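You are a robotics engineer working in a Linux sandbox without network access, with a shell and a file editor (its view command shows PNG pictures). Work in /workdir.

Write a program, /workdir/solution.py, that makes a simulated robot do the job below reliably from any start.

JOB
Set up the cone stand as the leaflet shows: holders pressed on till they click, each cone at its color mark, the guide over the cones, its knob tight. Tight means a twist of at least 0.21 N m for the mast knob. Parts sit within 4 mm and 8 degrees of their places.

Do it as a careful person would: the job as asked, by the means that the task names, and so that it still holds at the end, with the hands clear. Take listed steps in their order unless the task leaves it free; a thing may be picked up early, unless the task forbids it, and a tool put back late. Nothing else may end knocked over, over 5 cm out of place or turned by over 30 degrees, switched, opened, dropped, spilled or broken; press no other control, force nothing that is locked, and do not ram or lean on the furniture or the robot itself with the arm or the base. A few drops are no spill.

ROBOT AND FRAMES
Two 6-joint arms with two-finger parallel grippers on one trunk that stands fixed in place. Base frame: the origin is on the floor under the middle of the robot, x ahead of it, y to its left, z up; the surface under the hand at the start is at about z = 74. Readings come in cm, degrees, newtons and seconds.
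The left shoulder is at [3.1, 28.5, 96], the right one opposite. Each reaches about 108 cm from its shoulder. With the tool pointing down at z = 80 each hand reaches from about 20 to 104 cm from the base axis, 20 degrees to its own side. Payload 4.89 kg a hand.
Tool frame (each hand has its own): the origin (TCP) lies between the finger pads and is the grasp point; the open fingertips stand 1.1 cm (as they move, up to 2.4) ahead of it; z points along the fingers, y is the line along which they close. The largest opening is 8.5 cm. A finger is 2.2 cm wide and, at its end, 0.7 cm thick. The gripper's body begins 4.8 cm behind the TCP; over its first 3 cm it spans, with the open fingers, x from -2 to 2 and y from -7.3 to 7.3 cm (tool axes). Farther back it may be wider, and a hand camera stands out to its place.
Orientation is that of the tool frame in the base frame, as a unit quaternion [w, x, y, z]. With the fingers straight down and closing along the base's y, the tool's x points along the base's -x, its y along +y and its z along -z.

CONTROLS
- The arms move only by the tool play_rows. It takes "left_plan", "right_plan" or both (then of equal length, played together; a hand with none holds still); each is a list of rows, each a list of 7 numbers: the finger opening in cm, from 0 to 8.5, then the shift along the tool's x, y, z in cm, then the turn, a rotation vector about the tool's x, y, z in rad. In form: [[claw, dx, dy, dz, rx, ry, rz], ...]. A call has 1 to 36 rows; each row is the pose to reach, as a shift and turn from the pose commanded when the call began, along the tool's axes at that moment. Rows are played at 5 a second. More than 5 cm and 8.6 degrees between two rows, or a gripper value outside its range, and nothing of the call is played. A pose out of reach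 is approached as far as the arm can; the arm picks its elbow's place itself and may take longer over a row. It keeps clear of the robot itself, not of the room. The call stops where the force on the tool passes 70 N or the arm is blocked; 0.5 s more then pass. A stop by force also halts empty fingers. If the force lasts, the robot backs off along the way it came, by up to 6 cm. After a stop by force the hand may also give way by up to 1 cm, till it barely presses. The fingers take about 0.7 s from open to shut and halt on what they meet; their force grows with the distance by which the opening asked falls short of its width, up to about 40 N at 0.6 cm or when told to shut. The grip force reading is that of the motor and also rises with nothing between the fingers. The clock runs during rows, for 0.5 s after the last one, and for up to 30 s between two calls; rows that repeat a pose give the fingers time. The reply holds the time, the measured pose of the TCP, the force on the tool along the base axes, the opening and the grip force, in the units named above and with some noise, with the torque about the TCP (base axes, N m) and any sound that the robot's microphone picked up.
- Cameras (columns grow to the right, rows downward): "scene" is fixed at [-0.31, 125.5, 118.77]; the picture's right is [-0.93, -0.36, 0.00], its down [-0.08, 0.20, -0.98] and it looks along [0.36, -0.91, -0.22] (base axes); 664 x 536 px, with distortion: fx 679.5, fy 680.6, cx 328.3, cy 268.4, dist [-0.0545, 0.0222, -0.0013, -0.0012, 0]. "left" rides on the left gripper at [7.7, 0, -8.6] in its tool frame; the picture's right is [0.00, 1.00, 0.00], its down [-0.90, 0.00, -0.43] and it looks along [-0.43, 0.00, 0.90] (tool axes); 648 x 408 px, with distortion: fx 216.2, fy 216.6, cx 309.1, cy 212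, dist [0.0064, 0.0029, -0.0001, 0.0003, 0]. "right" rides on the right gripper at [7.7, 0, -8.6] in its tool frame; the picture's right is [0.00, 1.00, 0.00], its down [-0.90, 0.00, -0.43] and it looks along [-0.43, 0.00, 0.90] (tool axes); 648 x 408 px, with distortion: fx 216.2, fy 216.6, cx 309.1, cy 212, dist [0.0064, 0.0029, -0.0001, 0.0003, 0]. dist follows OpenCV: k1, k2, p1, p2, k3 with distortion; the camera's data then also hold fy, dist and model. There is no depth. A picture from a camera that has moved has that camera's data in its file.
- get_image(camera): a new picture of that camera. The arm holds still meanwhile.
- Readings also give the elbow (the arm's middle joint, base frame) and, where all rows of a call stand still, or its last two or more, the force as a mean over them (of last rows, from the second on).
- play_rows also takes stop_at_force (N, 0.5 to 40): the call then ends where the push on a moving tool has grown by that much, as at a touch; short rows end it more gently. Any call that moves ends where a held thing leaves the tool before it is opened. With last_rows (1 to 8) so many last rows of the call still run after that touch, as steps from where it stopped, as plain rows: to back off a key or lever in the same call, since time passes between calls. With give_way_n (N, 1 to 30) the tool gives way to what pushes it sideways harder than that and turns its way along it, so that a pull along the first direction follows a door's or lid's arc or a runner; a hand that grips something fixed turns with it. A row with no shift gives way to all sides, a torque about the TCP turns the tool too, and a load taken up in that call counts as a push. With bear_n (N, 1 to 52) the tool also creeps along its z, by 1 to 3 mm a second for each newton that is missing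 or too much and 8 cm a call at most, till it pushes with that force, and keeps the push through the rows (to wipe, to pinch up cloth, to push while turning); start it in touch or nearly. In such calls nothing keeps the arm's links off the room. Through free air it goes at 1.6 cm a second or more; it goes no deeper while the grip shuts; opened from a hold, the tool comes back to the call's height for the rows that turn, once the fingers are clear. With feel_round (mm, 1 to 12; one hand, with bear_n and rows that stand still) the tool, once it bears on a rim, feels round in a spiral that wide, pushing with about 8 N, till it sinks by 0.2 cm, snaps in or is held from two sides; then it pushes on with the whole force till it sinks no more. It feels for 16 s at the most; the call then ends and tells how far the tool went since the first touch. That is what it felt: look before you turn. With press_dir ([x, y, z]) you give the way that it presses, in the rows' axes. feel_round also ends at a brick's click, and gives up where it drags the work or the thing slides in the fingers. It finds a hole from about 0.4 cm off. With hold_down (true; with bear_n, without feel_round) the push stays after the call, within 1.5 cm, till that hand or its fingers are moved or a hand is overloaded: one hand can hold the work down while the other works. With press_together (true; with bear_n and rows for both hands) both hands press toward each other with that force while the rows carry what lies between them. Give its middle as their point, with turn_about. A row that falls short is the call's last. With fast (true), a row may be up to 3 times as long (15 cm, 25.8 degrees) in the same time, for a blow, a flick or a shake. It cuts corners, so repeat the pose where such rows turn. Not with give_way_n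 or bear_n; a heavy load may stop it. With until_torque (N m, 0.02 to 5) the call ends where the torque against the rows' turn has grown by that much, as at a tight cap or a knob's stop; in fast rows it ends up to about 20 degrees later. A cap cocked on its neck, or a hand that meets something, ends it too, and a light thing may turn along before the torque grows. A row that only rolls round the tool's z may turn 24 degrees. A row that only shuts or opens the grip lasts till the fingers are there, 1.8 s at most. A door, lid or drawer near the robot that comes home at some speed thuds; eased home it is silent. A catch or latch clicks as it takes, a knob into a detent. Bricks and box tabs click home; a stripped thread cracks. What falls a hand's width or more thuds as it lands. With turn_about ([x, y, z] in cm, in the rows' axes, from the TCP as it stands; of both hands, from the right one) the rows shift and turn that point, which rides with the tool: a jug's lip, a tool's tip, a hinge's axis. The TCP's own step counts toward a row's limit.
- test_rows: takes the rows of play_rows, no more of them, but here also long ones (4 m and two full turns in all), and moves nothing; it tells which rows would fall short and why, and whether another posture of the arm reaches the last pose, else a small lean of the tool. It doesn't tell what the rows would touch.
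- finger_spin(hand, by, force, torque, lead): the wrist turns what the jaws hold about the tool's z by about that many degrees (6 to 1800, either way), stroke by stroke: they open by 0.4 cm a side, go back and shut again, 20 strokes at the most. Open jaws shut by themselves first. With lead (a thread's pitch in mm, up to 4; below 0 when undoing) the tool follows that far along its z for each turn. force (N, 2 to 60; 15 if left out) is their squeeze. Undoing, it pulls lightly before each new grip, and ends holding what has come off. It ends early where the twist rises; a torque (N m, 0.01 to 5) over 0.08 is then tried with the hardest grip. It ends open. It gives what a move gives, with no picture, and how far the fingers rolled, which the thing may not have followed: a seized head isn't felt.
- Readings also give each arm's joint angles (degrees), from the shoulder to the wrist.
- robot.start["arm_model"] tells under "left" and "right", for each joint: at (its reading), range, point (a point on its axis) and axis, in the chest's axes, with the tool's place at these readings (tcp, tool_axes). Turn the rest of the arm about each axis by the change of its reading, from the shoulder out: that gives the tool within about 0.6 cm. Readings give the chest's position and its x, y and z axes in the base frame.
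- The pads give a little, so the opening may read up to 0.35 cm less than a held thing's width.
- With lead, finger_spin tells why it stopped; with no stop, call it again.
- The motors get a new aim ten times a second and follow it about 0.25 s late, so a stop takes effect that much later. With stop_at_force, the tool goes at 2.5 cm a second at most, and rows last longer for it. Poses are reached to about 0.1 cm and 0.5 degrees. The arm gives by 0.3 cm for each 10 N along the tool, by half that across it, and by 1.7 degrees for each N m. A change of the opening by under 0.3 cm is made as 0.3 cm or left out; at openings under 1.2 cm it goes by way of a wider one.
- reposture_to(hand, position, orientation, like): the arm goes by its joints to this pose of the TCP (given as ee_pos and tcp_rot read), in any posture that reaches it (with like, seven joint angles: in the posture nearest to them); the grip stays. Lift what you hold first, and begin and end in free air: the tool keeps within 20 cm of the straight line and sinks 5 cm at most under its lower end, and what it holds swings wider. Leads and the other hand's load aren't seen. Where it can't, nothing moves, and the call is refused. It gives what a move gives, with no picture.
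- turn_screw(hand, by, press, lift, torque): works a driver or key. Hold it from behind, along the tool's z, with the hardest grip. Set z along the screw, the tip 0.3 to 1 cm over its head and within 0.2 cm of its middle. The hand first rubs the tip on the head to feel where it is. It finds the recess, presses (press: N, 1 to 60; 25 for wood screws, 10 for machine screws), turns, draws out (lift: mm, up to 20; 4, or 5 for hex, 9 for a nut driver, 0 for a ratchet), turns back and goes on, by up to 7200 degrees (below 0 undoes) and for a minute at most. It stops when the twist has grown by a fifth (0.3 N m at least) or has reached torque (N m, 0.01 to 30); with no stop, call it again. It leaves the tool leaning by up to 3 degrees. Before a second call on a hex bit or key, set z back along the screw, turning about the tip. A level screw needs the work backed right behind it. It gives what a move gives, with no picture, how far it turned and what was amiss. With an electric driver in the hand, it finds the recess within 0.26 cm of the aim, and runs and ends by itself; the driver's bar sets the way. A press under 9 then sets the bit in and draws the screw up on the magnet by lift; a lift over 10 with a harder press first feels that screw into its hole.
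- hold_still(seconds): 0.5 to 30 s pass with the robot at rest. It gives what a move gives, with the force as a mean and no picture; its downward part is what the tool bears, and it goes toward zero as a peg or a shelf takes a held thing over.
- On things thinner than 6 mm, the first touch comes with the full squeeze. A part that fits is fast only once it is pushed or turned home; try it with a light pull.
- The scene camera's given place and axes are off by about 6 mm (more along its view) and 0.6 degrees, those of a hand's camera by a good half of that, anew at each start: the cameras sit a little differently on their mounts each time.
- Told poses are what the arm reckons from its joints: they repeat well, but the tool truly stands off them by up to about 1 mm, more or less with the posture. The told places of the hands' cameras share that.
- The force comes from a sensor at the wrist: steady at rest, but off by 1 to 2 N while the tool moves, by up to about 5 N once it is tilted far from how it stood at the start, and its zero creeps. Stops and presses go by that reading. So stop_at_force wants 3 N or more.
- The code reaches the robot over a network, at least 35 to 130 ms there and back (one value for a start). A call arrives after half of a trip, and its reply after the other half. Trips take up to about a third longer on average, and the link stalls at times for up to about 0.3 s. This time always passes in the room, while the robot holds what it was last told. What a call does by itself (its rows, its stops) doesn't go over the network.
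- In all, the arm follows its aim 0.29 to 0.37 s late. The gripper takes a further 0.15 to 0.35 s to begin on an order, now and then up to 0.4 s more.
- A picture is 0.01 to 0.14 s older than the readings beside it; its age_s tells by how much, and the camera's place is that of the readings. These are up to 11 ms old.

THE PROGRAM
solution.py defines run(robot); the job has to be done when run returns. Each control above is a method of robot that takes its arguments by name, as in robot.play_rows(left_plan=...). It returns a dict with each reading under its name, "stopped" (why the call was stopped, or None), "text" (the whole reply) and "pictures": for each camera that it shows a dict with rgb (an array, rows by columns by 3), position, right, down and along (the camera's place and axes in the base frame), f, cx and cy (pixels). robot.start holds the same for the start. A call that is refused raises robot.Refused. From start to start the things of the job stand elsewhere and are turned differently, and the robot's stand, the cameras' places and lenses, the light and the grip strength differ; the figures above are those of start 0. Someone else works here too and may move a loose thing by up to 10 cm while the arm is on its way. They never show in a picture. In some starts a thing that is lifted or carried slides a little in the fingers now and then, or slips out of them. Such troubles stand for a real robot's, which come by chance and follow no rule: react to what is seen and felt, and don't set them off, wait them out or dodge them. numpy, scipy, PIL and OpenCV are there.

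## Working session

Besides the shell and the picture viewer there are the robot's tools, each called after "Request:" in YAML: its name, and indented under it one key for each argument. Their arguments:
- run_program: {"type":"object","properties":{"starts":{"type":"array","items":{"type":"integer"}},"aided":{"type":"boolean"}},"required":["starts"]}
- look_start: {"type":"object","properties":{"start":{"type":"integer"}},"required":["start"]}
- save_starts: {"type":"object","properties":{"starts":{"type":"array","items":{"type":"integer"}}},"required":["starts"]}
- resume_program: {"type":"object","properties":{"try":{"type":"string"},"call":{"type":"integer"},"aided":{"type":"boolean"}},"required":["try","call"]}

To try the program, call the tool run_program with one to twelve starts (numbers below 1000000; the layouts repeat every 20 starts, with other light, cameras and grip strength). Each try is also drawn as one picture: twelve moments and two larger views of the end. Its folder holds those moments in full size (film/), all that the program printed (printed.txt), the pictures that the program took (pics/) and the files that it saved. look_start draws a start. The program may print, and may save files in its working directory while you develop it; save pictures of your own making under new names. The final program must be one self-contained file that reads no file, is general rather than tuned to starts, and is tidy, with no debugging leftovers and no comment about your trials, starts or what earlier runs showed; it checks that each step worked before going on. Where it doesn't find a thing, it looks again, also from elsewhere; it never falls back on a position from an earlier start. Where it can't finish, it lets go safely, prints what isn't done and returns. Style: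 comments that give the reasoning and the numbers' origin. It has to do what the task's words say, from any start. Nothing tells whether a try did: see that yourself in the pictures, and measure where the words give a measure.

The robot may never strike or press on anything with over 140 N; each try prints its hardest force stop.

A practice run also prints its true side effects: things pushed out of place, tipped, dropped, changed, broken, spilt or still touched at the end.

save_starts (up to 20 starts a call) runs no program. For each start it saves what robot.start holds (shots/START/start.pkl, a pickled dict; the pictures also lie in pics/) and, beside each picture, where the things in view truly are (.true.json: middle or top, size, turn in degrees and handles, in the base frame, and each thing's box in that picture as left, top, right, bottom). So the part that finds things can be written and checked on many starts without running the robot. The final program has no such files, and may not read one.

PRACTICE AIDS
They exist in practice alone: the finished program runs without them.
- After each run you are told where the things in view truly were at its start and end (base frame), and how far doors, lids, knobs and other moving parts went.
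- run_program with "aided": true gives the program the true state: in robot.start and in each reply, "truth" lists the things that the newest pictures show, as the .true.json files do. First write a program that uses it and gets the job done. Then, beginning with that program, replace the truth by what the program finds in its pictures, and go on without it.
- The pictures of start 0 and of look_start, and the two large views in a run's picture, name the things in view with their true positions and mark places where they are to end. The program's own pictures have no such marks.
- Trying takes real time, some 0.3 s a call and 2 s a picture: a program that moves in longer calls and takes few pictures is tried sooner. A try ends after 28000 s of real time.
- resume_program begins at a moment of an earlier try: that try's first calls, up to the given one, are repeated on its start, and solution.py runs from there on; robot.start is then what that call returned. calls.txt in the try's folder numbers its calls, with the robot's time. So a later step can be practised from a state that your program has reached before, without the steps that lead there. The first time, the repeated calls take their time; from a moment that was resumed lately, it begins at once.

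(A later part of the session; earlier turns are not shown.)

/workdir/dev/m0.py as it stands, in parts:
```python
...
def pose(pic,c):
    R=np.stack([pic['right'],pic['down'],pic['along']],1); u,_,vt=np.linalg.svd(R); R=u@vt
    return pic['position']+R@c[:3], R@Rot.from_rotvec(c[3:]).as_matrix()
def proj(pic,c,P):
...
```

View /tmp/a.png

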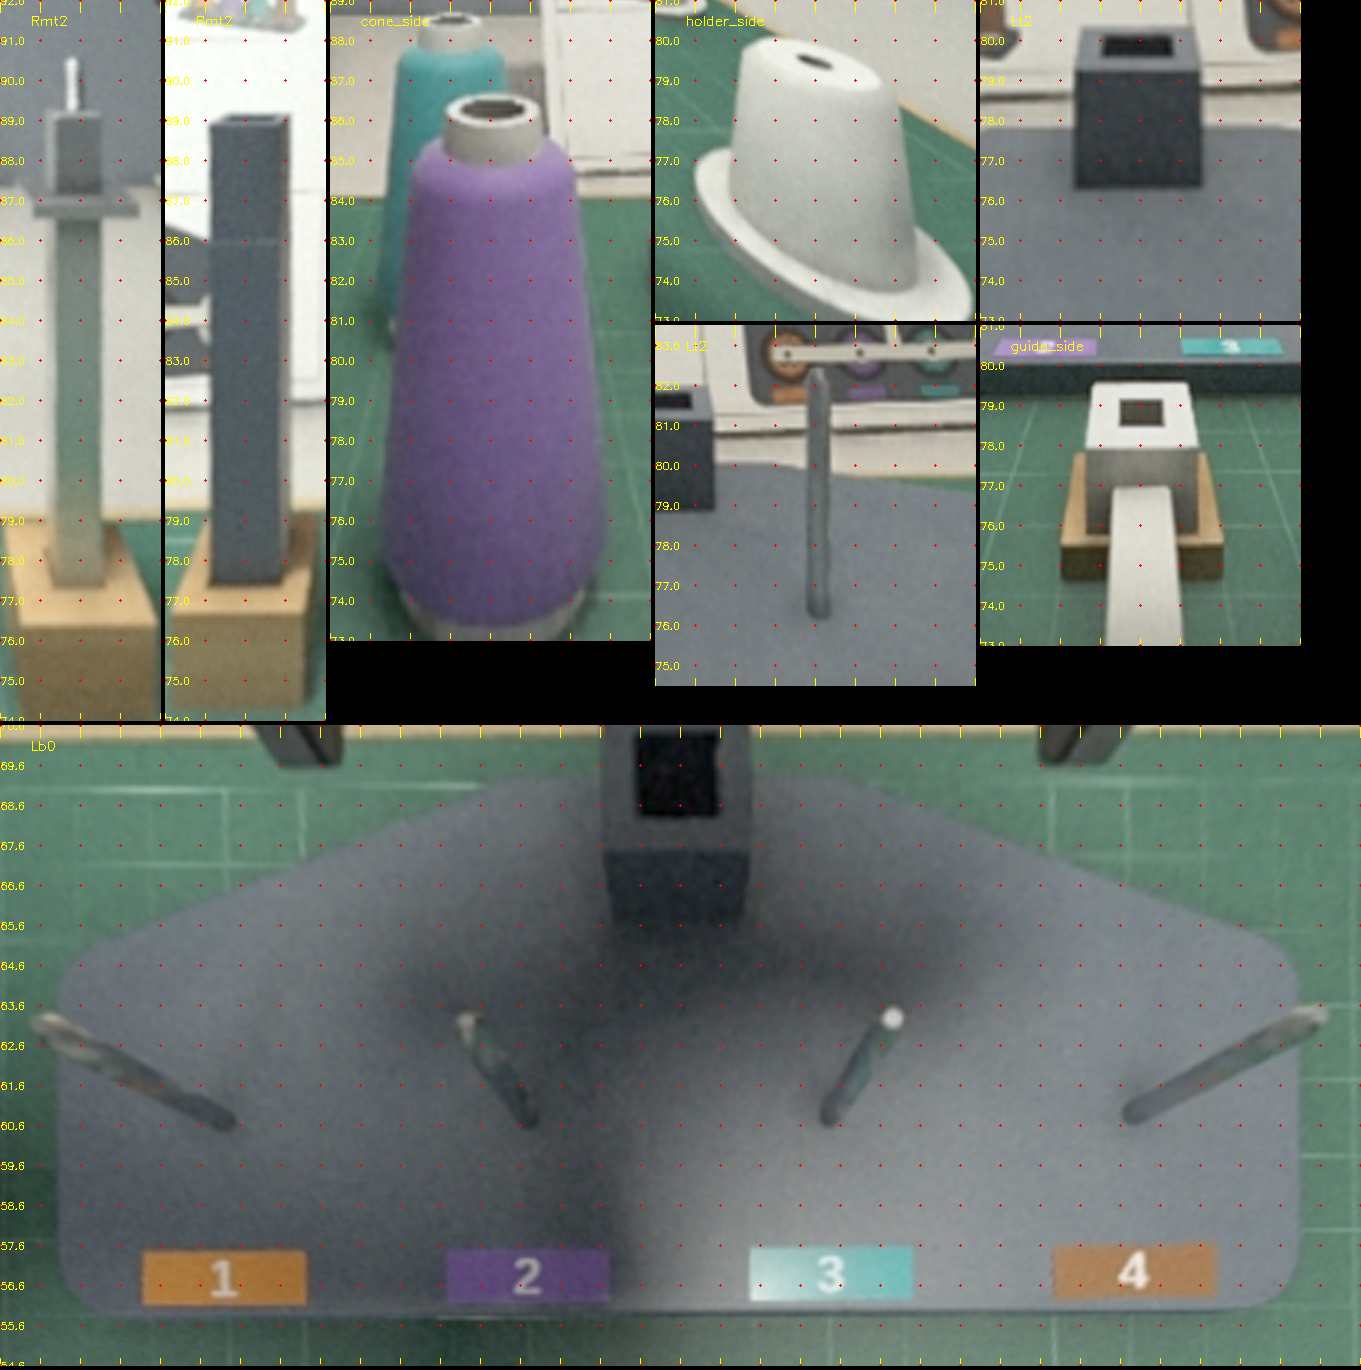

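```bash
cd /workdir/dev; cat > p1_geom.py <<'E'
import itertools

import cv2
import numpy as np
from scipy.ndimage import gaussian_filter1d, maximum_filter
from scipy.spatial.transform import Rotation

# ---------------------------------------------------------------- geometry (cm, degrees)

X, Y, Z = np.eye(3)


def unit(v):
    return v / np.maximum(np.linalg.norm(v, axis=-1, keepdims=True), 1e-9)


def turn(axis, degrees):
    return Rotation.from_rotvec(unit(np.asarray(axis, float)) * np.radians(degrees)).as_matrix()


def rotvec(R):
    return Rotation.from_matrix(R).as_rotvec()


def swing(a, b):
    """The shortest turn that takes direction a to direction b."""
    return turn(np.cross(a, b), angle(a, b))


def angle(a, b):
    return np.degrees(np.arccos(np.clip(unit(a) @ unit(b), -1, 1)))


def wrap(degrees, period=360.0):
    return (degrees + period / 2) % period - period / 2


def flat(v):
    """Length of a vector as seen from above."""
    return np.linalg.norm(np.asarray(v)[..., :2], axis=-1)


class Pose:
    """A place p and axes R. pose @ pose chains two, pose @ points moves points."""

    def __init__(self, p=(0, 0, 0), R=np.eye(3)):
        self.p, self.R = np.array(p, float), np.array(R, float)

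    def __matmul__(self, other):
        if isinstance(other, Pose):
            return Pose(self.p + self.R @ other.p, self.R @ other.R)
        return np.asarray(other, float) @ self.R.T + self.p

    def inv(self):
        return Pose(-self.R.T @ self.p, self.R.T)

    def shifted(self, d):
        return Pose(self.p + d, self.R)

    def nudged(self, twist):
        return Pose(self.p + twist[:3], Rotation.from_rotvec(twist[3:]).as_matrix() @ self.R)

    @property
    def yaw(self):
        return np.degrees(np.arctan2(self.R[1, 0] - self.R[0, 1], self.R[0, 0] + self.R[1, 1]))

    @property
    def up(self):
        return self.R[:, 2]

    @property
    def tilt(self):
        return angle(self.up, Z)


E
cat > p2_models.py <<'E'
# ---------------------------------------------------------------- shapes of the kit

BRIGHT, DARK, EITHER = 1, -1, 0   # how the inner side of an edge compares with the outer side


class Shape:
    """The edges of a part that show in a picture, and convex solids that say what it hides.

    Its origin is the middle of its foot, z is up, and x points to the back of the stand.
    """

    def __init__(self, spacing=0.3):
        self.spacing = spacing
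        self.edges = np.zeros((0, 11))   # point, tangent, outward direction, polarity, edge number
        self.barrels = []                # round flanks, whose outline depends on the viewpoint
        self.solids = []                 # each an array of planes n . x <= d

    def _add(self, points, tangents, outward, polarity):
        number = self.edges[-1, 10] + 1 if len(self.edges) else 0
        columns = [np.broadcast_to(a, points.shape) for a in (points, tangents, outward)]
        columns.append(np.tile([polarity, number], (len(points), 1)))
        self.edges = np.vstack([self.edges, np.hstack(columns)])

    def line(self, a, b, outward, polarity=EITHER):
        a, b = np.array(a, float), np.array(b, float)
        n = max(3, int(np.linalg.norm(b - a) / self.spacing))
        margin = min(0.2 / np.linalg.norm(b - a), 0.25)   # corners are blurred, so keep off them
        self._add(a + np.linspace(margin, 1 - margin, n)[:, None] * (b - a), unit(b - a), outward, polarity)

    def outline(self, corners, z, polarity=EITHER):
        """A level polygon, corners counter-clockwise."""
        for a, b in zip(corners, corners[1:] + corners[:1]):
            self.line((*a, z), (*b, z), unit(np.array([b[1] - a[1], a[0] - b[0], 0.0])), polarity)

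    def circle(self, radius, z, polarity=EITHER, at=(0, 0)):
        a = np.linspace(0, 2 * np.pi, max(16, int(2 * np.pi * radius / self.spacing)), endpoint=False)
        out = np.stack([np.cos(a), np.sin(a), 0 * a], 1)
        self._add(out * radius + (*at, z), np.cross(Z, out), out, polarity)

    def solid(self, corners, z0, z1):
        planes = [(0, 0, 1, z1), (0, 0, -1, -z0)]
        for a, b in zip(corners, corners[1:] + corners[:1]):
            n = unit(np.array([b[1] - a[1], a[0] - b[0]], float))
            planes.append((*n, 0, n @ a))
        self.solids.append(np.array(planes, float))

    def prism(self, corners, z0, z1, top=EITHER, foot=None, uprights=None):
        """A solid with its top edges and, where a polarity is given, its foot and upright edges."""
        self.solid(corners, z0, z1)
        self.outline(corners, z1, top)
        if foot is not None:
            self.outline(corners, z0, foot)
        if uprights is not None:
            for c in corners:
                self.line((*c, z0), (*c, z1), unit(np.append(c - np.mean(corners, 0), 0)), uprights)

    def barrel(self, r0, z0, r1, z1, polarity=EITHER, at=(0, 0)):
        """A round solid from radius r0 at height z0 to r1 at z1; polarity None leaves its outline out."""
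        a = np.linspace(0, 2 * np.pi, 16, endpoint=False)
        n = unit(np.stack([np.cos(a), np.sin(a), np.full(16, (r0 - r1) / (z1 - z0))], 1))
        foot = np.stack([np.cos(a), np.sin(a), 0 * a], 1) * r0 * np.cos(np.pi / 16) + (*at, z0)
        self.solids.append(np.vstack([np.c_[n, (n * foot).sum(1)], (0, 0, 1, z1), (0, 0, -1, -z0)]))
        if polarity is not None:
            self.barrels.append((r0, z0, r1, z1, polarity, at))

    def edges_from(self, eye):
        """All edges, with the outlines of the round flanks as seen from eye (in the part's axes)."""
        found = [self.edges]
        for k, (r0, z0, r1, z1, polarity, at) in enumerate(self.barrels):
            e = eye - (*at, 0)
            grazing = (r0 + (r1 - r0) * (e[2] - z0) / (z1 - z0)) / max(flat(e), 1e-6)
            if abs(grazing) < 0.95:
                t = np.linspace(0.08, 0.92, max(3, int((z1 - z0) / self.spacing)))[:, None]
                for a in np.arctan2(e[1], e[0]) + np.arccos(grazing) * np.array([1, -1]):
                    out = np.array([np.cos(a), np.sin(a), 0])
                    low, high = out * r0 + (*at, z0), out * r1 + (*at, z1)
                    rest = np.r_[unit(high - low), out, polarity, -1 - k]
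                    found.append(np.hstack([low + t * (high - low), np.tile(rest, (len(t), 1))]))
        return np.vstack(found)

    def hides(self, eye, points):
        """Which of the points lie behind one of the solids, seen from eye (all in the part's axes)."""
        hidden = np.zeros(len(points), bool)
        for planes in self.solids:
            rate = (points - eye) @ planes[:, :3].T
            rate = np.where(np.abs(rate) < 1e-9, 1e-9, rate)
            t = (planes[:, 3] - 0.015 - planes[:, :3] @ eye) / rate   # 0.015: a part's own edges stay visible
            enter = np.where(rate < 0, t, 0).max(1)
            hidden |= enter < np.minimum(np.where(rate > 0, t, 1).min(1), 1)
        return hidden


def rectangle(x0, x1, y0, y1):
    return [(x0, y0), (x1, y0), (x1, y1), (x0, y1)]


def square(side, x=0.0, y=0.0):
    return rectangle(x - side / 2, x + side / 2, y - side / 2, y + side / 2)


# The sizes of the kit, measured in calibrated close-ups of the hand cameras (good to about 0.03 cm).
PIN_Y = (11.25, 3.75, -3.75, -11.25)   # marks 1 to 4; the base's origin lies in the middle of this row
PLATE_TOP, PIN_TOP = 1.4, 7.6
SOCKET_X, SOCKET_TOP = 6.5, 4.4
MARK_X = -4.0
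HOLDER_TOP, FLANGE_TOP = 4.5, 0.4
CONE_TOP = 11.4
MAST_TOP, MAST_BORE = 14.0, 3.0
COLLAR_TOP, ROD_SHOULDER, ROD_TOP = 12.2, 14.3, 15.6
HUB_TOP, BAR_TOP = 2.2, 1.2
GUIDE_REST = 1.0                       # the guide lies on blocks this high
KNOB_TOP = 1.8


def base_shape():
    s = Shape(0.5)
    s.solid([(-5, -15.2), (4.2, -15.2), (8.5, -3.8), (8.5, 3.8), (4.2, 15.2), (-5, 15.2)], 0, PLATE_TOP)
    for z in (0.0, PLATE_TOP):
        s.line((-5, -13.5, z), (-5, 13.5, z), -X)
        s.line((8.5, -3.2, z), (8.5, 3.2, z), X)
        for side in (1, -1):
            s.line((-3, 15.5 * side, z), (2.6, 15.5 * side, z), Y * side)
            s.line((4.8, 13.8 * side, z), (8.2, 4.8 * side, z), unit(np.array([9.0, 3.4 * side, 0])))
    s.spacing = 0.3
    s.prism(square(3.2, SOCKET_X), PLATE_TOP, SOCKET_TOP, uprights=EITHER)
    s.outline(square(1.86, SOCKET_X), SOCKET_TOP, DARK)
    for y in PIN_Y:
        s.outline(rectangle(MARK_X - 0.65, MARK_X + 0.65, y - 2, y + 2), PLATE_TOP)
        s.barrel(0.3, PLATE_TOP, 0.3, PIN_TOP - 0.7, at=(0, y))
    return s


def holder_shape():
    s = Shape(0.25)
    s.barrel(2.4, 0, 2.4, FLANGE_TOP, None)
    s.barrel(1.7, FLANGE_TOP, 1.35, HOLDER_TOP - 0.2)
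    s.circle(2.4, 0)
    s.circle(2.4, FLANGE_TOP, BRIGHT)
    s.circle(1.25, HOLDER_TOP)
    s.circle(0.36, HOLDER_TOP, DARK)
    return s


def cone_shape():
    s = Shape(0.3)
    s.barrel(2.85, 1.0, 2.0, 9.8)
    s.barrel(1.25, 9.8, 1.15, CONE_TOP, None)
    s.circle(2.85, 1.0)
    s.circle(1.15, CONE_TOP, BRIGHT)
    s.circle(0.85, CONE_TOP, DARK)
    s.circle(1.25, 10.3, BRIGHT)
    return s


def mast_shape():
    s = Shape(0.3)
    s.prism(square(1.8), 0, MAST_TOP, uprights=EITHER)
    s.outline(square(1.26), MAST_TOP, DARK)
    return s


def rod_shape():
    s = Shape(0.25)
    s.prism(square(2.6), COLLAR_TOP - 0.4, COLLAR_TOP, foot=EITHER)
    s.prism(square(1.2), 0, ROD_SHOULDER, uprights=EITHER)
    s.barrel(0.3, ROD_SHOULDER, 0.3, ROD_TOP)
    return s


def guide_shape():
    s = Shape(0.3)
    s.prism(square(2.8), 0, HUB_TOP, BRIGHT, uprights=EITHER)
    s.outline(square(1.26), HUB_TOP, DARK)
    s.prism(rectangle(-SOCKET_X + 0.7, -1.4, -0.7, 0.7), 0, BAR_TOP, BRIGHT)
    s.spacing = 0.5
    s.prism(rectangle(-SOCKET_X - 0.7, -SOCKET_X + 0.7, -12.8, 12.8), 0, BAR_TOP, BRIGHT, BRIGHT)
    for y in PIN_Y:
        s.circle(0.3, BAR_TOP, DARK, (-SOCKET_X, y))
    return s


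def knob_shape():
    s = Shape(0.2)
    s.barrel(1.45, 0, 1.45, KNOB_TOP, DARK)
    s.circle(1.45, 0, DARK)
    s.circle(1.4, KNOB_TOP)
    return s


def fingertip(opening):
    """How far the fingertips stand ahead of the TCP: they swing on 5.7 cm links, from 1.1 (open) to 2.4."""
    return 2.4 - 5.715 + np.sqrt(5.715 ** 2 - (opening / 2 - 0.6) ** 2)


def gripper_shape(opening):
    """Solids, a little on the large side, for what the hand hides from its own camera."""
    s, tip, w = Shape(), fingertip(opening), opening / 2
    for side in (1, -1):
        s.solid(rectangle(-1.25, 1.25, *sorted((side * (w - 0.1), side * (w + 1.1)))), tip - 4.0, tip + 0.1)
        s.solid(rectangle(-1.5, 1.5, *sorted((side * (w + 0.3), side * (w + 3.3)))), -9.0, tip - 3.6)
        s.solid(rectangle(-2.1, 2.1, *sorted((side * max(w - 2.2, 0), side * (w + 1.5)))), -9.0, tip - 4.0)
    s.solid(rectangle(-3.2, 3.2, -4.0, 4.0), -12.0, -6.3)
    return s


E
cat > p3_vision.py <<'E'
# ---------------------------------------------------------------- measuring in pictures

class View:
    """One picture, with the camera's place corrected by the calibrated error of its mount."""

    def __init__(self, picture, mount, hand=None):
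        axes = np.stack([picture["right"], picture["down"], picture["along"]], 1)
        self.told = Pose(picture["position"], Rotation.from_matrix(axes).as_matrix())
        self.camera = self.told @ mount
        self.focal = np.array([picture["f"], picture.get("fy", picture["f"])])
        self.centre = np.array([picture["cx"], picture["cy"]])
        self.dist = picture.get("dist", np.zeros(5))
        self.rgb = np.asarray(picture["rgb"], np.float32)
        self.screens = [hand] if hand else []   # (shape, pose) of what is known to stand in the way

    def project(self, points):
        q = self.camera.inv() @ points
        depth = np.maximum(q[..., 2], 0.1)
        x, y = np.clip(q[..., 0] / depth, -3, 3), np.clip(q[..., 1] / depth, -3, 3)
        k1, k2, p1, p2, k3 = self.dist
        r = x * x + y * y
        radial = 1 + r * (k1 + r * (k2 + r * k3))
        bent = [x * radial + 2 * p1 * x * y + p2 * (r + 2 * x * x), y * radial + p1 * (r + 2 * y * y) + 2 * p2 * x * y]
        return np.stack(bent, -1) * self.focal + self.centre

    def shows(self, points, screens=()):
        """Which points lie in the picture and aren't hidden by the hand or by the (shape, pose) screens."""
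        uv = self.project(points)
        seen = ((uv > 4) & (uv < np.array(self.rgb.shape[1::-1]) - 5)).all(1)
        seen &= (points - self.camera.p) @ self.camera.R[:, 2] > 2
        for shape, pose in (*self.screens, *screens):
            back = pose.inv()
            seen[seen] = ~shape.hides(back @ self.camera.p, back @ points[seen])
        return seen

    def sample(self, uv, image=None):
        uv = np.asarray(uv, np.float32)
        return cv2.remap(self.rgb if image is None else image, uv[..., 0], uv[..., 1], cv2.INTER_LINEAR,
                         borderMode=cv2.BORDER_REPLICATE)

    def match(self, shape, pose, reach, screens=()):
        """Looks across each visible edge of the shape, up to reach pixels, for its edge in the picture.

        Returns the edges (in the base frame), their normals in the picture, how far off the edge was
        found, and a weight from 0 (none found) to 1 (a clear one).
        """
        edges = shape.edges_from(pose.inv() @ self.camera.p)
        edges = np.hstack([pose @ edges[:, :3], edges[:, 3:6] @ pose.R.T, edges[:, 6:9] @ pose.R.T, edges[:, 9:]])
        edges = edges[self.shows(edges[:, :3], [(shape, pose), *screens])]
        if not len(edges):
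            return edges, np.zeros((0, 2)), np.zeros(0), np.zeros(0)
        uv = self.project(edges[:, :3])
        along = unit(self.project(edges[:, :3] + 0.01 * edges[:, 3:6]) - uv)
        normal = along[:, ::-1] * (1, -1)
        normal *= np.where(((self.project(edges[:, :3] + 0.01 * edges[:, 6:9]) - uv) * normal).sum(1) < 0, -1, 1)[:, None]
        steps = np.arange(-np.ceil(reach) - 2, np.ceil(reach) + 2.1, 0.5)
        across = uv[:, None] + steps[:, None] * normal[:, None]
        profile = np.mean([self.sample(across + k * along[:, None]) for k in (-1, 0, 1)], 0)
        slope = 2 * gaussian_filter1d(profile, 1.2, axis=1, order=1, mode="nearest")
        polarity = edges[:, 9:10]
        strength = np.where(polarity == EITHER, np.sqrt((slope ** 2).mean(2)), -polarity * slope.mean(2))
        # Contrast counts against the brightness nearby, so that an edge in shadow is as good as one in the light.
        contrast = strength / (gaussian_filter1d(profile.mean(2), 3, axis=1, mode="nearest") + 30)
        clarity = np.clip((contrast - 0.012) / 0.05, 0, 1)
        peak = (strength >= np.roll(strength, 1, 1)) & (strength > np.roll(strength, -1, 1)) & (np.abs(steps) <= reach)
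        merit = peak * clarity * np.sqrt(np.maximum(contrast, 0)) * np.exp(-(steps / reach) ** 2)
        row, best = np.arange(len(uv)), np.clip(merit.argmax(1), 1, len(steps) - 2)
        a, b, c = (strength[row, best + k] for k in (-1, 0, 1))
        offset = steps[best] + 0.5 * np.clip(0.5 * (a - c) / np.minimum(a - 2 * b + c, -1e-6), -1, 1)
        return edges, normal, offset, clarity[row, best] * (merit[row, best] > 0)

    def gradient(self, points, normal):
        """Pixels along the normal for each cm that the points move (base axes)."""
        uv = self.project(points)
        return np.stack([((self.project(points + 0.01 * a) - uv) * normal).sum(1) for a in (X, Y, Z)], 1) / 0.01


class Belief:
    """What is known of a pose before looking: sigma is in cm and degrees, along and about the given axes."""

    def __init__(self, pose, sigma, axes=np.eye(3)):
        self.pose = pose
        scaled = np.kron(np.eye(2), axes) / np.r_[sigma[:3], np.radians(sigma[3:])]
        self.information = scaled @ scaled.T

    def pull(self, pose):
        return self.information @ np.r_[self.pose.p - pose.p, rotvec(self.pose.R @ pose.R.T)]


EDGE_NOISE = 0.6   # px; more than one edge point's scatter, since neighbours share their errors


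def edge_rows(view, shape, pose, reach, screens):
    """One weighted linear equation for each edge found: by the part's twist, by the camera's, and the misfit."""
    edges, normal, offset, weight = view.match(shape, pose, reach, screens)
    points = edges[:, :3]
    g = view.gradient(points, normal)
    w = np.sqrt(weight / (1 + (offset / (0.3 * reach)) ** 2) ** 2) / (EDGE_NOISE * max(1, reach / 2))
    by_part = np.hstack([g, np.cross(points - pose.p, g)])
    by_camera = -np.hstack([g @ view.told.R, np.cross(points - view.camera.p, g) @ view.told.R])
    return by_part * w[:, None], by_camera * w[:, None], offset * w


def fit(shape, belief, views, screens=(), reaches=(6, 4, 3, 2, 1.5, 1.5), start=None):
    """Moves a shape till its edges lie on those in the pictures (Gauss-Newton, with a narrowing search)."""
    pose = start or belief.pose
    for reach in reaches:
        H, b = belief.information.copy(), belief.pull(pose)
        for view in views:
            J, _, misfit = edge_rows(view, shape, pose, reach, screens)
            H, b = H + J.T @ J, b + J.T @ misfit
        pose = pose.nudged(np.linalg.solve(H, b))
    return pose


def agreement(shape, pose, views, screens=()):
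    """The share of the visible edge points that the pictures bear out to within a pixel."""
    hits = []
    for view in views:
        _, _, offset, weight = view.match(shape, pose, 2, screens)
        hits.append(np.minimum(2 * weight, 1) * np.exp(-(offset / 1.0) ** 2))
    hits = np.concatenate(hits)
    return hits.sum() / max(len(hits), 25)


def calibrate(views, things, mount):
    """Finds the error of a hand camera's mount from parts that it saw under several rolls and tilts.

    things is a list of (shape, belief); the parts' poses are refined along with the mount.
    """
    poses = [belief.pose for _, belief in things]
    as_told = Belief(Pose(), (0.5, 0.5, 0.5, 0.5, 0.5, 0.5))   # the mount is off by some mm and tenths of a degree
    for reach in (8, 8, 6, 6, 4, 3, 2, 2, 1.5, 1.5):
        H, b = np.zeros((6 + 6 * len(things),) * 2), np.zeros(6 + 6 * len(things))
        H[:6, :6], b[:6] = as_told.information, as_told.pull(mount)
        for k, (shape, belief) in enumerate(things):
            own = np.arange(6 * k + 6, 6 * k + 12)
            H[np.ix_(own, own)], b[own] = belief.information, belief.pull(poses[k])
            both = np.r_[:6, own]
            for view in views:
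                view.camera = view.told @ mount
                by_part, by_camera, misfit = edge_rows(view, shape, poses[k], reach, ())
                J = np.hstack([by_camera, by_part])
                H[np.ix_(both, both)] += J.T @ J
                b[both] += J.T @ misfit
        step = np.linalg.solve(H, b).reshape(-1, 6)
        mount = mount.nudged(step[0])
        poses = [pose.nudged(twist) for pose, twist in zip(poses, step[1:])]
    for view in views:
        view.camera = view.told @ mount
    return mount, poses


E
cat > dv.py <<'E'
# dev helpers
import pickle,sys,os
HERE=os.path.dirname(os.path.abspath(__file__))
for f in ('p1_geom.py','p2_models.py','p3_vision.py'): exec(open(os.path.join(HERE,f)).read())
np.set_printoptions(precision=3,suppress=True,linewidth=170)
def overlay(view,items,sc=3,crop=None,screens=(),g=0.7,label=''):
    im=cv2.resize(view.rgb[:,:,::-1],None,fx=sc,fy=sc,interpolation=cv2.INTER_CUBIC); im=(255*(np.clip(im,0,255)/255)**g).astype(np.uint8)
    allp=[]
    for shape,pose in items:
        e,n,o,w=view.match(shape,pose,2,[s for s in screens if s[1] is not pose])
        if not len(e): continue
        uv=(view.project(e[:,:3])+0.5)*sc-0.5; allp.append(uv)
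        for p,oo,ww in zip(uv,o,w):
            c=(0,255,0) if ww>0.3 and abs(oo)<0.8 else (0,200,255) if ww>0.3 else (0,0,255)
            cv2.circle(im,(int(p[0]*16),int(p[1]*16)),14,c,-1,cv2.LINE_AA,4)
    if crop:
        c=np.vstack(allp) if allp else np.array([[300*sc,200*sc]]); c=(c.max(0)+c.min(0))/2
        im=cv2.getRectSubPix(im,crop,(float(int(c[0])),float(int(c[1]))))
    cv2.putText(im,label,(3,14),0,0.5,(0,255,255),1)
    return im
def sheet(ims,cols,out='/tmp/a.png'):
    h=max(i.shape[0] for i in ims); w=max(i.shape[1] for i in ims)
    ims=[cv2.copyMakeBorder(i,0,h-i.shape[0],0,w-i.shape[1],0) for i in ims]
    while len(ims)%cols: ims.append(ims[0]*0)
    cv2.imwrite(out,np.vstack([np.hstack(ims[i:i+cols]) for i in range(0,len(ims),cols)]))
E
cat > m2.py <<'E'
from dv import *
import time
V=pickle.load(open('../runs/006_start0/views.pkl','rb'))
cal=pickle.load(open('cal0.pkl','rb'))
def mk(side):
    return {n:View(p,Pose(),(gripper_shape(8.5),Pose(tp,tR))) for n,s,p,tp,tR in V if s==side}
B=lambda x,y,z,yaw=0: Belief(Pose((x,y,z),turn(Z,yaw)),(1,1,1,0.05,0.05,3))
res={}
for side in('left','right'):
    views=mk(side); t=time.time()
    things=[(guide_shape(),B(50,6.6,75.9)),(base_shape(),B(60.85,6.65,74.9))]
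    m,poses=calibrate(list(views.values()),things,Pose())
    print(side,m.p,np.degrees(rotvec(m.R)),'dots',cal[side][:3],np.degrees(cal[side][3:]),time.time()-t)
    for p,(s,_) in zip(poses,things): print(p.p,p.yaw,agreement(s,p,views.values()))
    res[side]=views
def groups(name,shape,pose,views,maxd=28):
    rows={}
    for v in views:
        if np.linalg.norm(v.camera.p-pose.p)>maxd+8: continue
        e,n,o,w=v.match(shape,pose,3)
        if not len(e): continue
        g=v.gradient(e[:,:3],n)
        for i in range(len(e)): rows.setdefault(int(e[i,10]),[]).append((g[i]@e[i,6:9],g[i,2],o[i],w[i],*(pose.inv()@e[i,:3])))
    for k in sorted(rows):
        a=np.array(rows[k]); w=a[:,3].copy(); x=np.zeros(2)
        for _ in range(8):
            ww=w/(1+((a[:,2]-a[:,:2]@x)/0.4)**2)
            x=np.linalg.solve((a[:,:2]*ww[:,None]).T@a[:,:2]+np.diag([1,30.]),(a[:,:2]*ww[:,None]).T@a[:,2])
        print(name,k,'at',np.abs(a[:,4:]).mean(0).round(2),'n',len(a),'found %.2f'%(ww.sum()/len(a)),'dn %.3f dz %.3f'%tuple(x))
L=list(res['left'].values()); R=list(res['right'].values())
if __name__=='__main__':
  ims=[]
  for name,sh,b,vs,show in [('holder',holder_shape(),B(56.6,-16.1,74.9),R,['Rh0','Rh70']),('cone',cone_shape(),B(50.7,28.5,74.9),L,['Lc0','Lct']),('mast',mast_shape(),B(66.8,-15.4,74.9),R,['Rm0','Rmt']),('rod',rod_shape(),B(66.9,-23.4,74.9),R,['Rm0','Rmt']),('knob',knob_shape(),B(48.8,-12,74.9),R,['Rk0','Rk70'])]:
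    b=Belief(b.pose.shifted([0,0,0.03*(vs is R)]),(1,1,0.002,0.05,0.05,3))
    p=fit(sh,b,vs); print(name,p.p,p.yaw,agreement(sh,p,vs)); groups(name,sh,p,vs)
    for n in show: ims.append(overlay(res['left' if vs is L else 'right'][n],[(sh,p)],4,(380,440),label=n))
  sheet(ims,5)
E
python3 m2.py
```

```text
left [ 0.174 -0.201 -0.564] [-0.037  0.352  0.259] dots [ 0.19  -0.145 -0.738] [-0.067  0.331  0.261] 1.655670166015625
[49.95   6.541 75.696] 0.44018869029713675 0.6131838827348716
[60.805  6.627 74.97 ] 0.32183148415173574 0.6344080475845459
right [-0.123 -0.266  0.149] [0.01  0.008 0.172] dots [-0.157 -0.216  0.129] [0.062 0.099 0.063] 1.2220160961151123
[50.072  6.535 75.912] 0.40912947325434074 0.5927980785374031
[60.902  6.622 75.101] 0.33921346534376906 0.6105250170221372
holder [ 56.616 -16.135  74.931] 0.008075144054695609 0.6712804891429774
holder -1 at [1.01 0.95 2.35] n 429 found 0.59 dn 0.028 dz 0.000
holder 0 at [1.54 1.51 0.  ] n 469 found 0.78 dn 0.009 dz 0.424
holder 1 at [1.53 1.52 0.4 ] n 699 found 0.83 dn 0.026 dz 0.072
holder 2 at [0.79 0.8  4.5 ] n 419 found 0.30 dn -0.054 dz -0.028
holder 3 at [0.23 0.23 4.5 ] n 207 found 0.76 dn -0.064 dz -0.015
cone [50.741 28.453 74.9  ] 0.001327261402787986 0.6267909399016961
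cone -1 at [1.66 1.33 5.02] n 407 found 0.58 dn 0.033 dz 0.004
cone 0 at [1.77 1.85 1.  ] n 315 found 0.42 dn -0.033 dz 0.006
cone 1 at [ 0.73  0.73 11.4 ] n 130 found 0.49 dn 0.007 dz -0.151
cone 2 at [ 0.54  0.53 11.4 ] n 91 found 0.59 dn -0.032 dz -0.137
cone 3 at [ 0.78  0.8  10.3 ] n 85 found 0.50 dn 0.021 dz -0.005
mast [ 66.801 -15.36   74.93 ] 1.5603081564366943 0.6611704225187969
mast 0 at [ 0.42  0.9  14.  ] n 36 found 0.43 dn -0.012 dz -0.025
mast 1 at [ 0.9   0.42 14.  ] n 36 found 0.39 dn 0.011 dz -0.042
mast 2 at [ 0.41  0.9  14.  ] n 40 found 0.60 dn -0.008 dz -0.013
mast 3 at [ 0.9   0.43 14.  ] n 38 found 0.59 dn -0.027 dz -0.055
mast 4 at [0.9  0.9  6.21] n 416 found 0.52 dn -0.023 dz -0.001
mast 5 at [0.9  0.9  6.35] n 222 found 0.65 dn -0.026 dz 0.001
mast 6 at [0.9  0.9  6.36] n 153 found 0.52 dn -0.045 dz 0.001
mast 7 at [0.9  0.9  6.41] n 394 found 0.50 dn -0.035 dz -0.001
mast 8 at [ 0.29  0.63 14.  ] n 24 found 0.73 dn -0.021 dz 0.015
mast 9 at [ 0.63  0.29 14.  ] n 24 found 0.65 dn 0.003 dz -0.018
mast 10 at [ 0.29  0.63 14.  ] n 26 found 0.58 dn -0.007 dz 0.026
mast 11 at [ 0.63  0.29 14.  ] n 25 found 0.72 dn -0.022 dz -0.011
rod [ 66.843 -23.357  74.93 ] 0.5608040475460501 0.587427418360212
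rod -1 at [ 0.16  0.22 14.95] n 50 found 0.34 dn -0.015 dz 0.000
rod 0 at [ 0.64  1.3  12.2 ] n 44 found 0.66 dn -0.006 dz -0.082
rod 1 at [ 1.3   0.68 12.2 ] n 30 found 0.49 dn -0.008 dz -0.029
rod 2 at [ 0.62  1.3  12.2 ] n 53 found 0.52 dn -0.002 dz -0.021
rod 3 at [ 1.3   0.63 12.2 ] n 52 found 0.55 dn 0.011 dz -0.063
rod 4 at [ 0.61  1.3  11.8 ] n 10 found 0.66 dn -0.044 dz 0.000
rod 6 at [ 0.61  1.3  11.8 ] n 40 found 0.44 dn -0.065 dz 0.025
rod 7 at [ 1.3   0.62 11.8 ] n 54 found 0.60 dn -0.040 dz 0.000
rod 8 at [ 0.27  0.6  14.3 ] n 17 found 0.63 dn -0.081 dz -0.063
rod 9 at [ 0.6   0.29 14.3 ] n 12 found 0.58 dn 0.025 dz -0.123
rod 10 at [ 0.27  0.6  14.3 ] n 18 found 0.64 dn -0.086 dz -0.033
rod 11 at [ 0.6   0.27 14.3 ] n 20 found 0.45 dn -0.047 dz 0.004
rod 12 at [0.6  0.6  5.87] n 337 found 0.41 dn -0.028 dz -0.000
rod 13 at [0.6  0.6  5.62] n 33 found 0.63 dn -0.025 dz -0.000
rod 14 at [0.6  0.6  5.85] n 258 found 0.33 dn -0.001 dz -0.000
rod 15 at [0.6  0.6  5.97] n 351 found 0.37 dn -0.020 dz -0.001
knob [ 48.774 -11.965  74.93 ] 0.0018538514126855475 0.6196581754948994
knob -1 at [0.98 0.84 0.89] n 237 found 0.69 dn 0.010 dz 0.000
knob 0 at [0.93 0.92 0.  ] n 316 found 0.68 dn -0.016 dz 0.091
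knob 1 at [0.89 0.89 1.8 ] n 605 found 0.45 dn 0.034 dz -0.291
```

View /tmp/a.png

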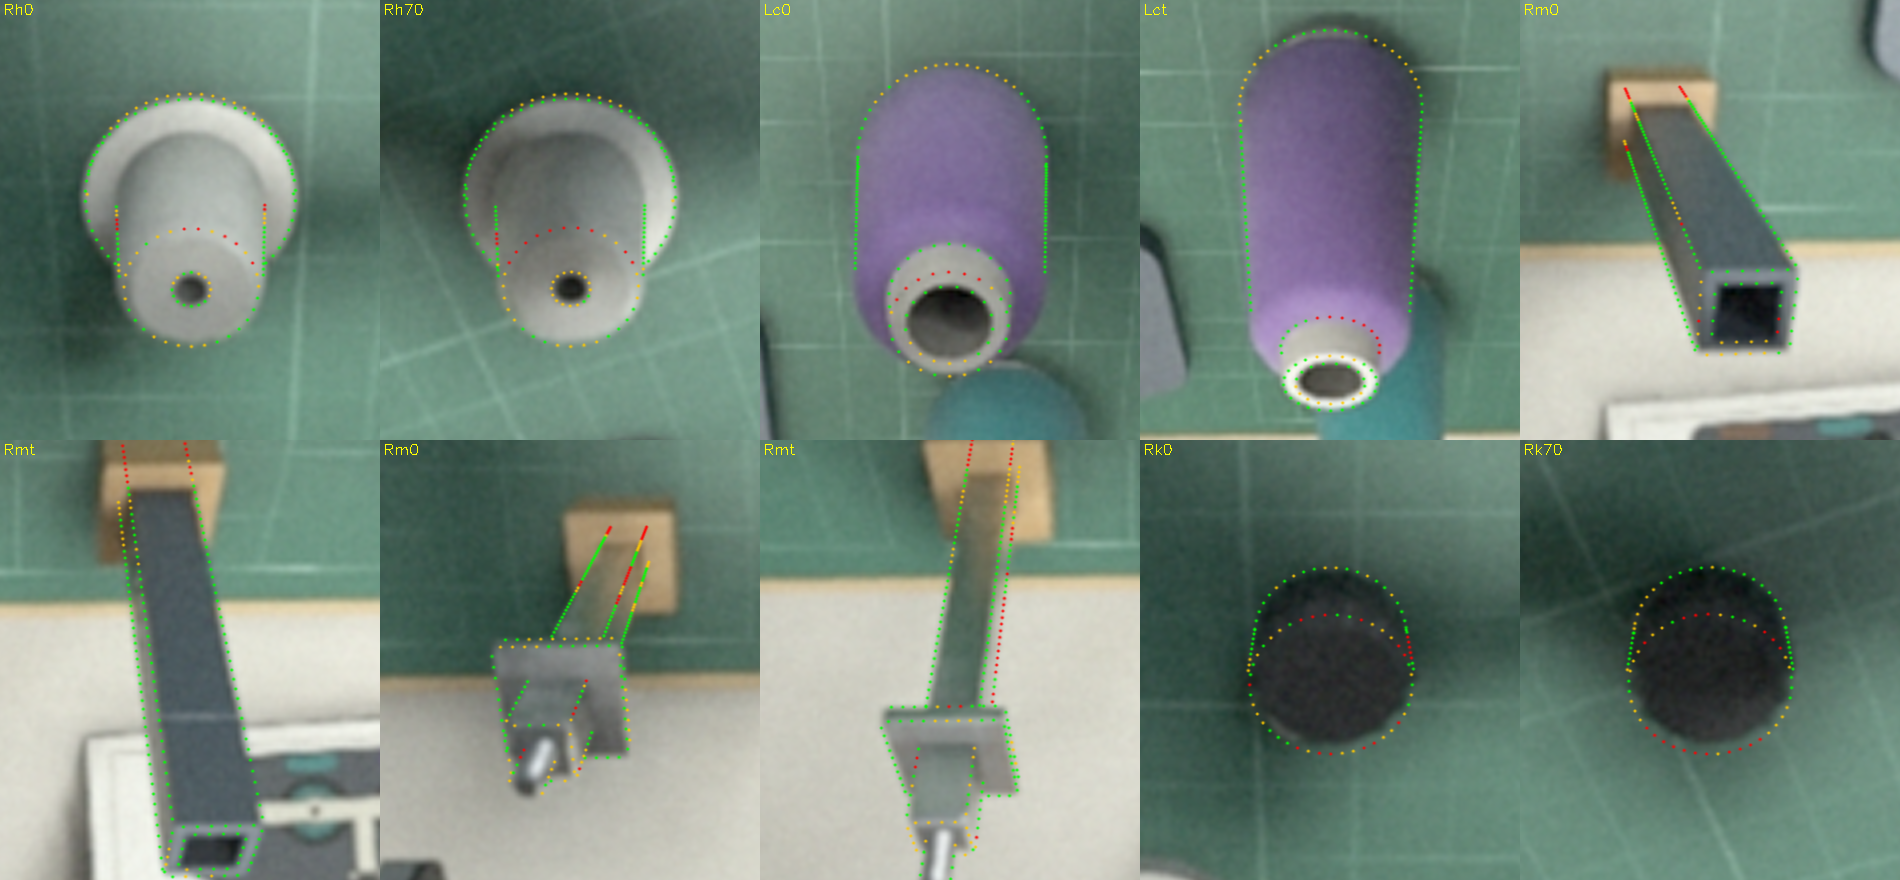

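```bash
cd /workdir/dev; cat > m3.py <<'E'
from dv import *
import io,contextlib
with contextlib.redirect_stdout(io.StringIO()):
    from m2 import *
for side in ('left',):
    c=cal[side]; m=Pose(c[:3],Rotation.from_rotvec(c[3:]).as_matrix())
    for v in res[side].values(): v.camera=v.told@m
for name,sh,b in [('guide',guide_shape(),B(50,6.6,75.87)),('base',base_shape(),B(60.85,6.65,74.87))]:
    b=Belief(b.pose,(1,1,0.0002,0.005,0.005,3))
    p=fit(sh,b,L); print(name,p.p,p.yaw,agreement(sh,p,L)); groups(name,sh,p,L)
E
python3 m3.py
```

```text
guide [49.947  6.544 75.87 ] 0.34576587183791824 0.6425733539759266
guide 0 at [0.67 1.4  2.2 ] n 143 found 0.79 dn -0.005 dz 0.004
guide 1 at [1.4  0.66 2.2 ] n 151 found 0.78 dn -0.006 dz -0.005
guide 2 at [0.66 1.4  2.2 ] n 140 found 0.88 dn 0.006 dz -0.018
guide 3 at [1.4  0.67 2.2 ] n 126 found 0.65 dn 0.010 dz -0.008
guide 4 at [1.4  1.4  1.17] n 70 found 0.41 dn -0.014 dz -0.000
guide 5 at [1.4  1.4  1.13] n 65 found 0.48 dn -0.041 dz 0.000
guide 6 at [1.4  1.4  1.12] n 77 found 0.48 dn -0.026 dz -0.000
guide 7 at [1.4  1.4  1.13] n 72 found 0.43 dn -0.002 dz 0.000
guide 8 at [0.28 0.63 2.2 ] n 65 found 0.82 dn -0.016 dz -0.004
guide 9 at [0.63 0.28 2.2 ] n 67 found 0.80 dn -0.020 dz -0.018
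guide 10 at [0.28 0.63 2.2 ] n 63 found 0.81 dn -0.012 dz -0.005
guide 11 at [0.63 0.29 2.2 ] n 60 found 0.83 dn -0.010 dz 0.010
guide 12 at [3.65 0.7  1.2 ] n 189 found 0.87 dn 0.003 dz -0.027
guide 13 at [1.4  0.33 1.2 ] n 28 found 0.28 dn -0.091 dz 0.086
guide 14 at [3.65 0.7  1.2 ] n 189 found 0.84 dn -0.011 dz -0.039
guide 15 at [5.8  0.33 1.2 ] n 52 found 0.00 dn 0.000 dz 0.000
guide 16 at [ 6.5 12.8  1.2] n 24 found 0.95 dn 0.043 dz -0.018
guide 17 at [5.8  6.22 1.2 ] n 628 found 0.75 dn 0.209 dz 0.007
guide 18 at [ 6.5 12.8  1.2] n 33 found 0.91 dn 0.002 dz 0.006
guide 19 at [7.2  6.16 1.2 ] n 607 found 0.83 dn 0.018 dz 0.003
guide 21 at [5.8  6.81 0.  ] n 469 found 0.35 dn -0.014 dz -0.269
guide 22 at [ 6.5 12.8  0. ] n 9 found 0.64 dn -0.062 dz -0.066
guide 23 at [7.2  5.84 0.  ] n 131 found 0.71 dn 0.011 dz 0.030
guide 24 at [ 6.5  11.25  1.2 ] n 208 found 0.52 dn -0.000 dz -0.053
guide 25 at [6.5  3.75 1.2 ] n 208 found 0.49 dn -0.000 dz -0.082
guide 26 at [6.5  3.74 1.2 ] n 203 found 0.43 dn -0.003 dz -0.070
guide 27 at [ 6.5  11.25  1.2 ] n 160 found 0.43 dn -0.009 dz -0.049
base [60.814  6.623 74.87 ] 0.09300529666840385 0.5381505771877153
base -4 at [ 0.22 11.24  3.98] n 376 found 0.81 dn -0.005 dz -0.000
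base -3 at [0.16 3.75 4.12] n 496 found 0.66 dn -0.005 dz -0.000
base -2 at [0.15 3.75 4.12] n 528 found 0.42 dn -0.011 dz -0.000
base -1 at [ 0.19 11.25  4.05] n 430 found 0.22 dn -0.028 dz -0.000
base 0 at [5.   6.73 0.  ] n 544 found 0.37 dn -0.067 dz 0.048
base 1 at [8.5  1.64 0.  ] n 12 found 0.78 dn -0.149 dz 0.000
base 2 at [ 1.44 15.5   0.  ] n 11 found 0.86 dn -0.074 dz -0.000
base 3 at [6.5 9.3 0. ] n 19 found 0.07 dn 0.001 dz -0.000
base 6 at [5.   6.64 1.4 ] n 792 found 0.44 dn -0.133 dz 0.019
base 7 at [8.5  2.29 1.4 ] n 74 found 0.54 dn -0.133 dz 0.207
base 8 at [ 1.49 15.5   1.4 ] n 121 found 0.78 dn -0.142 dz 0.216
base 9 at [6.57 9.12 1.4 ] n 231 found 0.47 dn -0.205 dz 0.194
base 10 at [ 1.49 15.5   1.4 ] n 96 found 0.78 dn -0.134 dz 0.202
base 11 at [6.59 9.06 1.4 ] n 211 found 0.70 dn -0.166 dz 0.224
base 12 at [6.5 1.6 4.4] n 120 found 0.63 dn -0.057 dz 0.163
base 13 at [8.1  0.76 4.4 ] n 134 found 0.75 dn -0.181 dz 0.188
base 14 at [6.49 1.6  4.4 ] n 129 found 0.61 dn 0.034 dz 0.190
base 15 at [4.9  0.77 4.4 ] n 128 found 0.83 dn 0.152 dz 0.157
base 16 at [4.9  1.6  2.82] n 122 found 0.56 dn -0.018 dz 0.000
base 17 at [8.1  1.6  2.95] n 52 found 0.59 dn -0.131 dz -0.000
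base 18 at [8.1  1.6  2.92] n 61 found 0.47 dn -0.039 dz 0.000
base 19 at [4.9  1.6  2.84] n 143 found 0.53 dn 0.071 dz -0.000
base 20 at [6.52 0.93 4.4 ] n 74 found 0.86 dn -0.051 dz 0.170
base 21 at [7.43 0.43 4.4 ] n 81 found 0.79 dn -0.155 dz 0.176
base 22 at [6.48 0.93 4.4 ] n 76 found 0.86 dn 0.040 dz 0.173
base 23 at [5.57 0.43 4.4 ] n 78 found 0.83 dn 0.166 dz 0.207
base 24 at [4.   9.25 1.4 ] n 56 found 0.88 dn 0.027 dz 0.240
base 25 at [ 3.35 11.25  1.4 ] n 171 found 0.84 dn -0.024 dz 0.235
base 26 at [ 4.   13.25  1.4 ] n 56 found 0.85 dn -0.004 dz 0.250
base 27 at [ 4.65 11.28  1.4 ] n 187 found 0.81 dn 0.057 dz 0.262
base 28 at [4.01 1.75 1.4 ] n 57 found 0.82 dn 0.019 dz 0.237
base 29 at [3.35 3.76 1.4 ] n 193 found 0.70 dn 0.015 dz 0.252
base 30 at [4.01 5.75 1.4 ] n 58 found 0.81 dn -0.006 dz 0.253
base 31 at [4.65 3.76 1.4 ] n 203 found 0.37 dn 0.086 dz -0.117
base 32 at [4.   5.75 1.4 ] n 52 found 0.87 dn 0.042 dz 0.214
base 33 at [3.35 3.74 1.4 ] n 182 found 0.67 dn 0.059 dz 0.260
base 34 at [4.   1.75 1.4 ] n 56 found 0.86 dn -0.012 dz 0.214
base 35 at [4.65 3.74 1.4 ] n 194 found 0.39 dn 0.094 dz -0.073
base 36 at [ 4.02 13.25  1.4 ] n 49 found 0.72 dn 0.029 dz 0.233
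base 37 at [ 3.35 11.18  1.4 ] n 161 found 0.56 dn 0.098 dz 0.227
base 38 at [3.99 9.25 1.4 ] n 53 found 0.74 dn -0.021 dz 0.237
base 39 at [ 4.65 11.25  1.4 ] n 169 found 0.69 dn 0.145 dz 0.011
```

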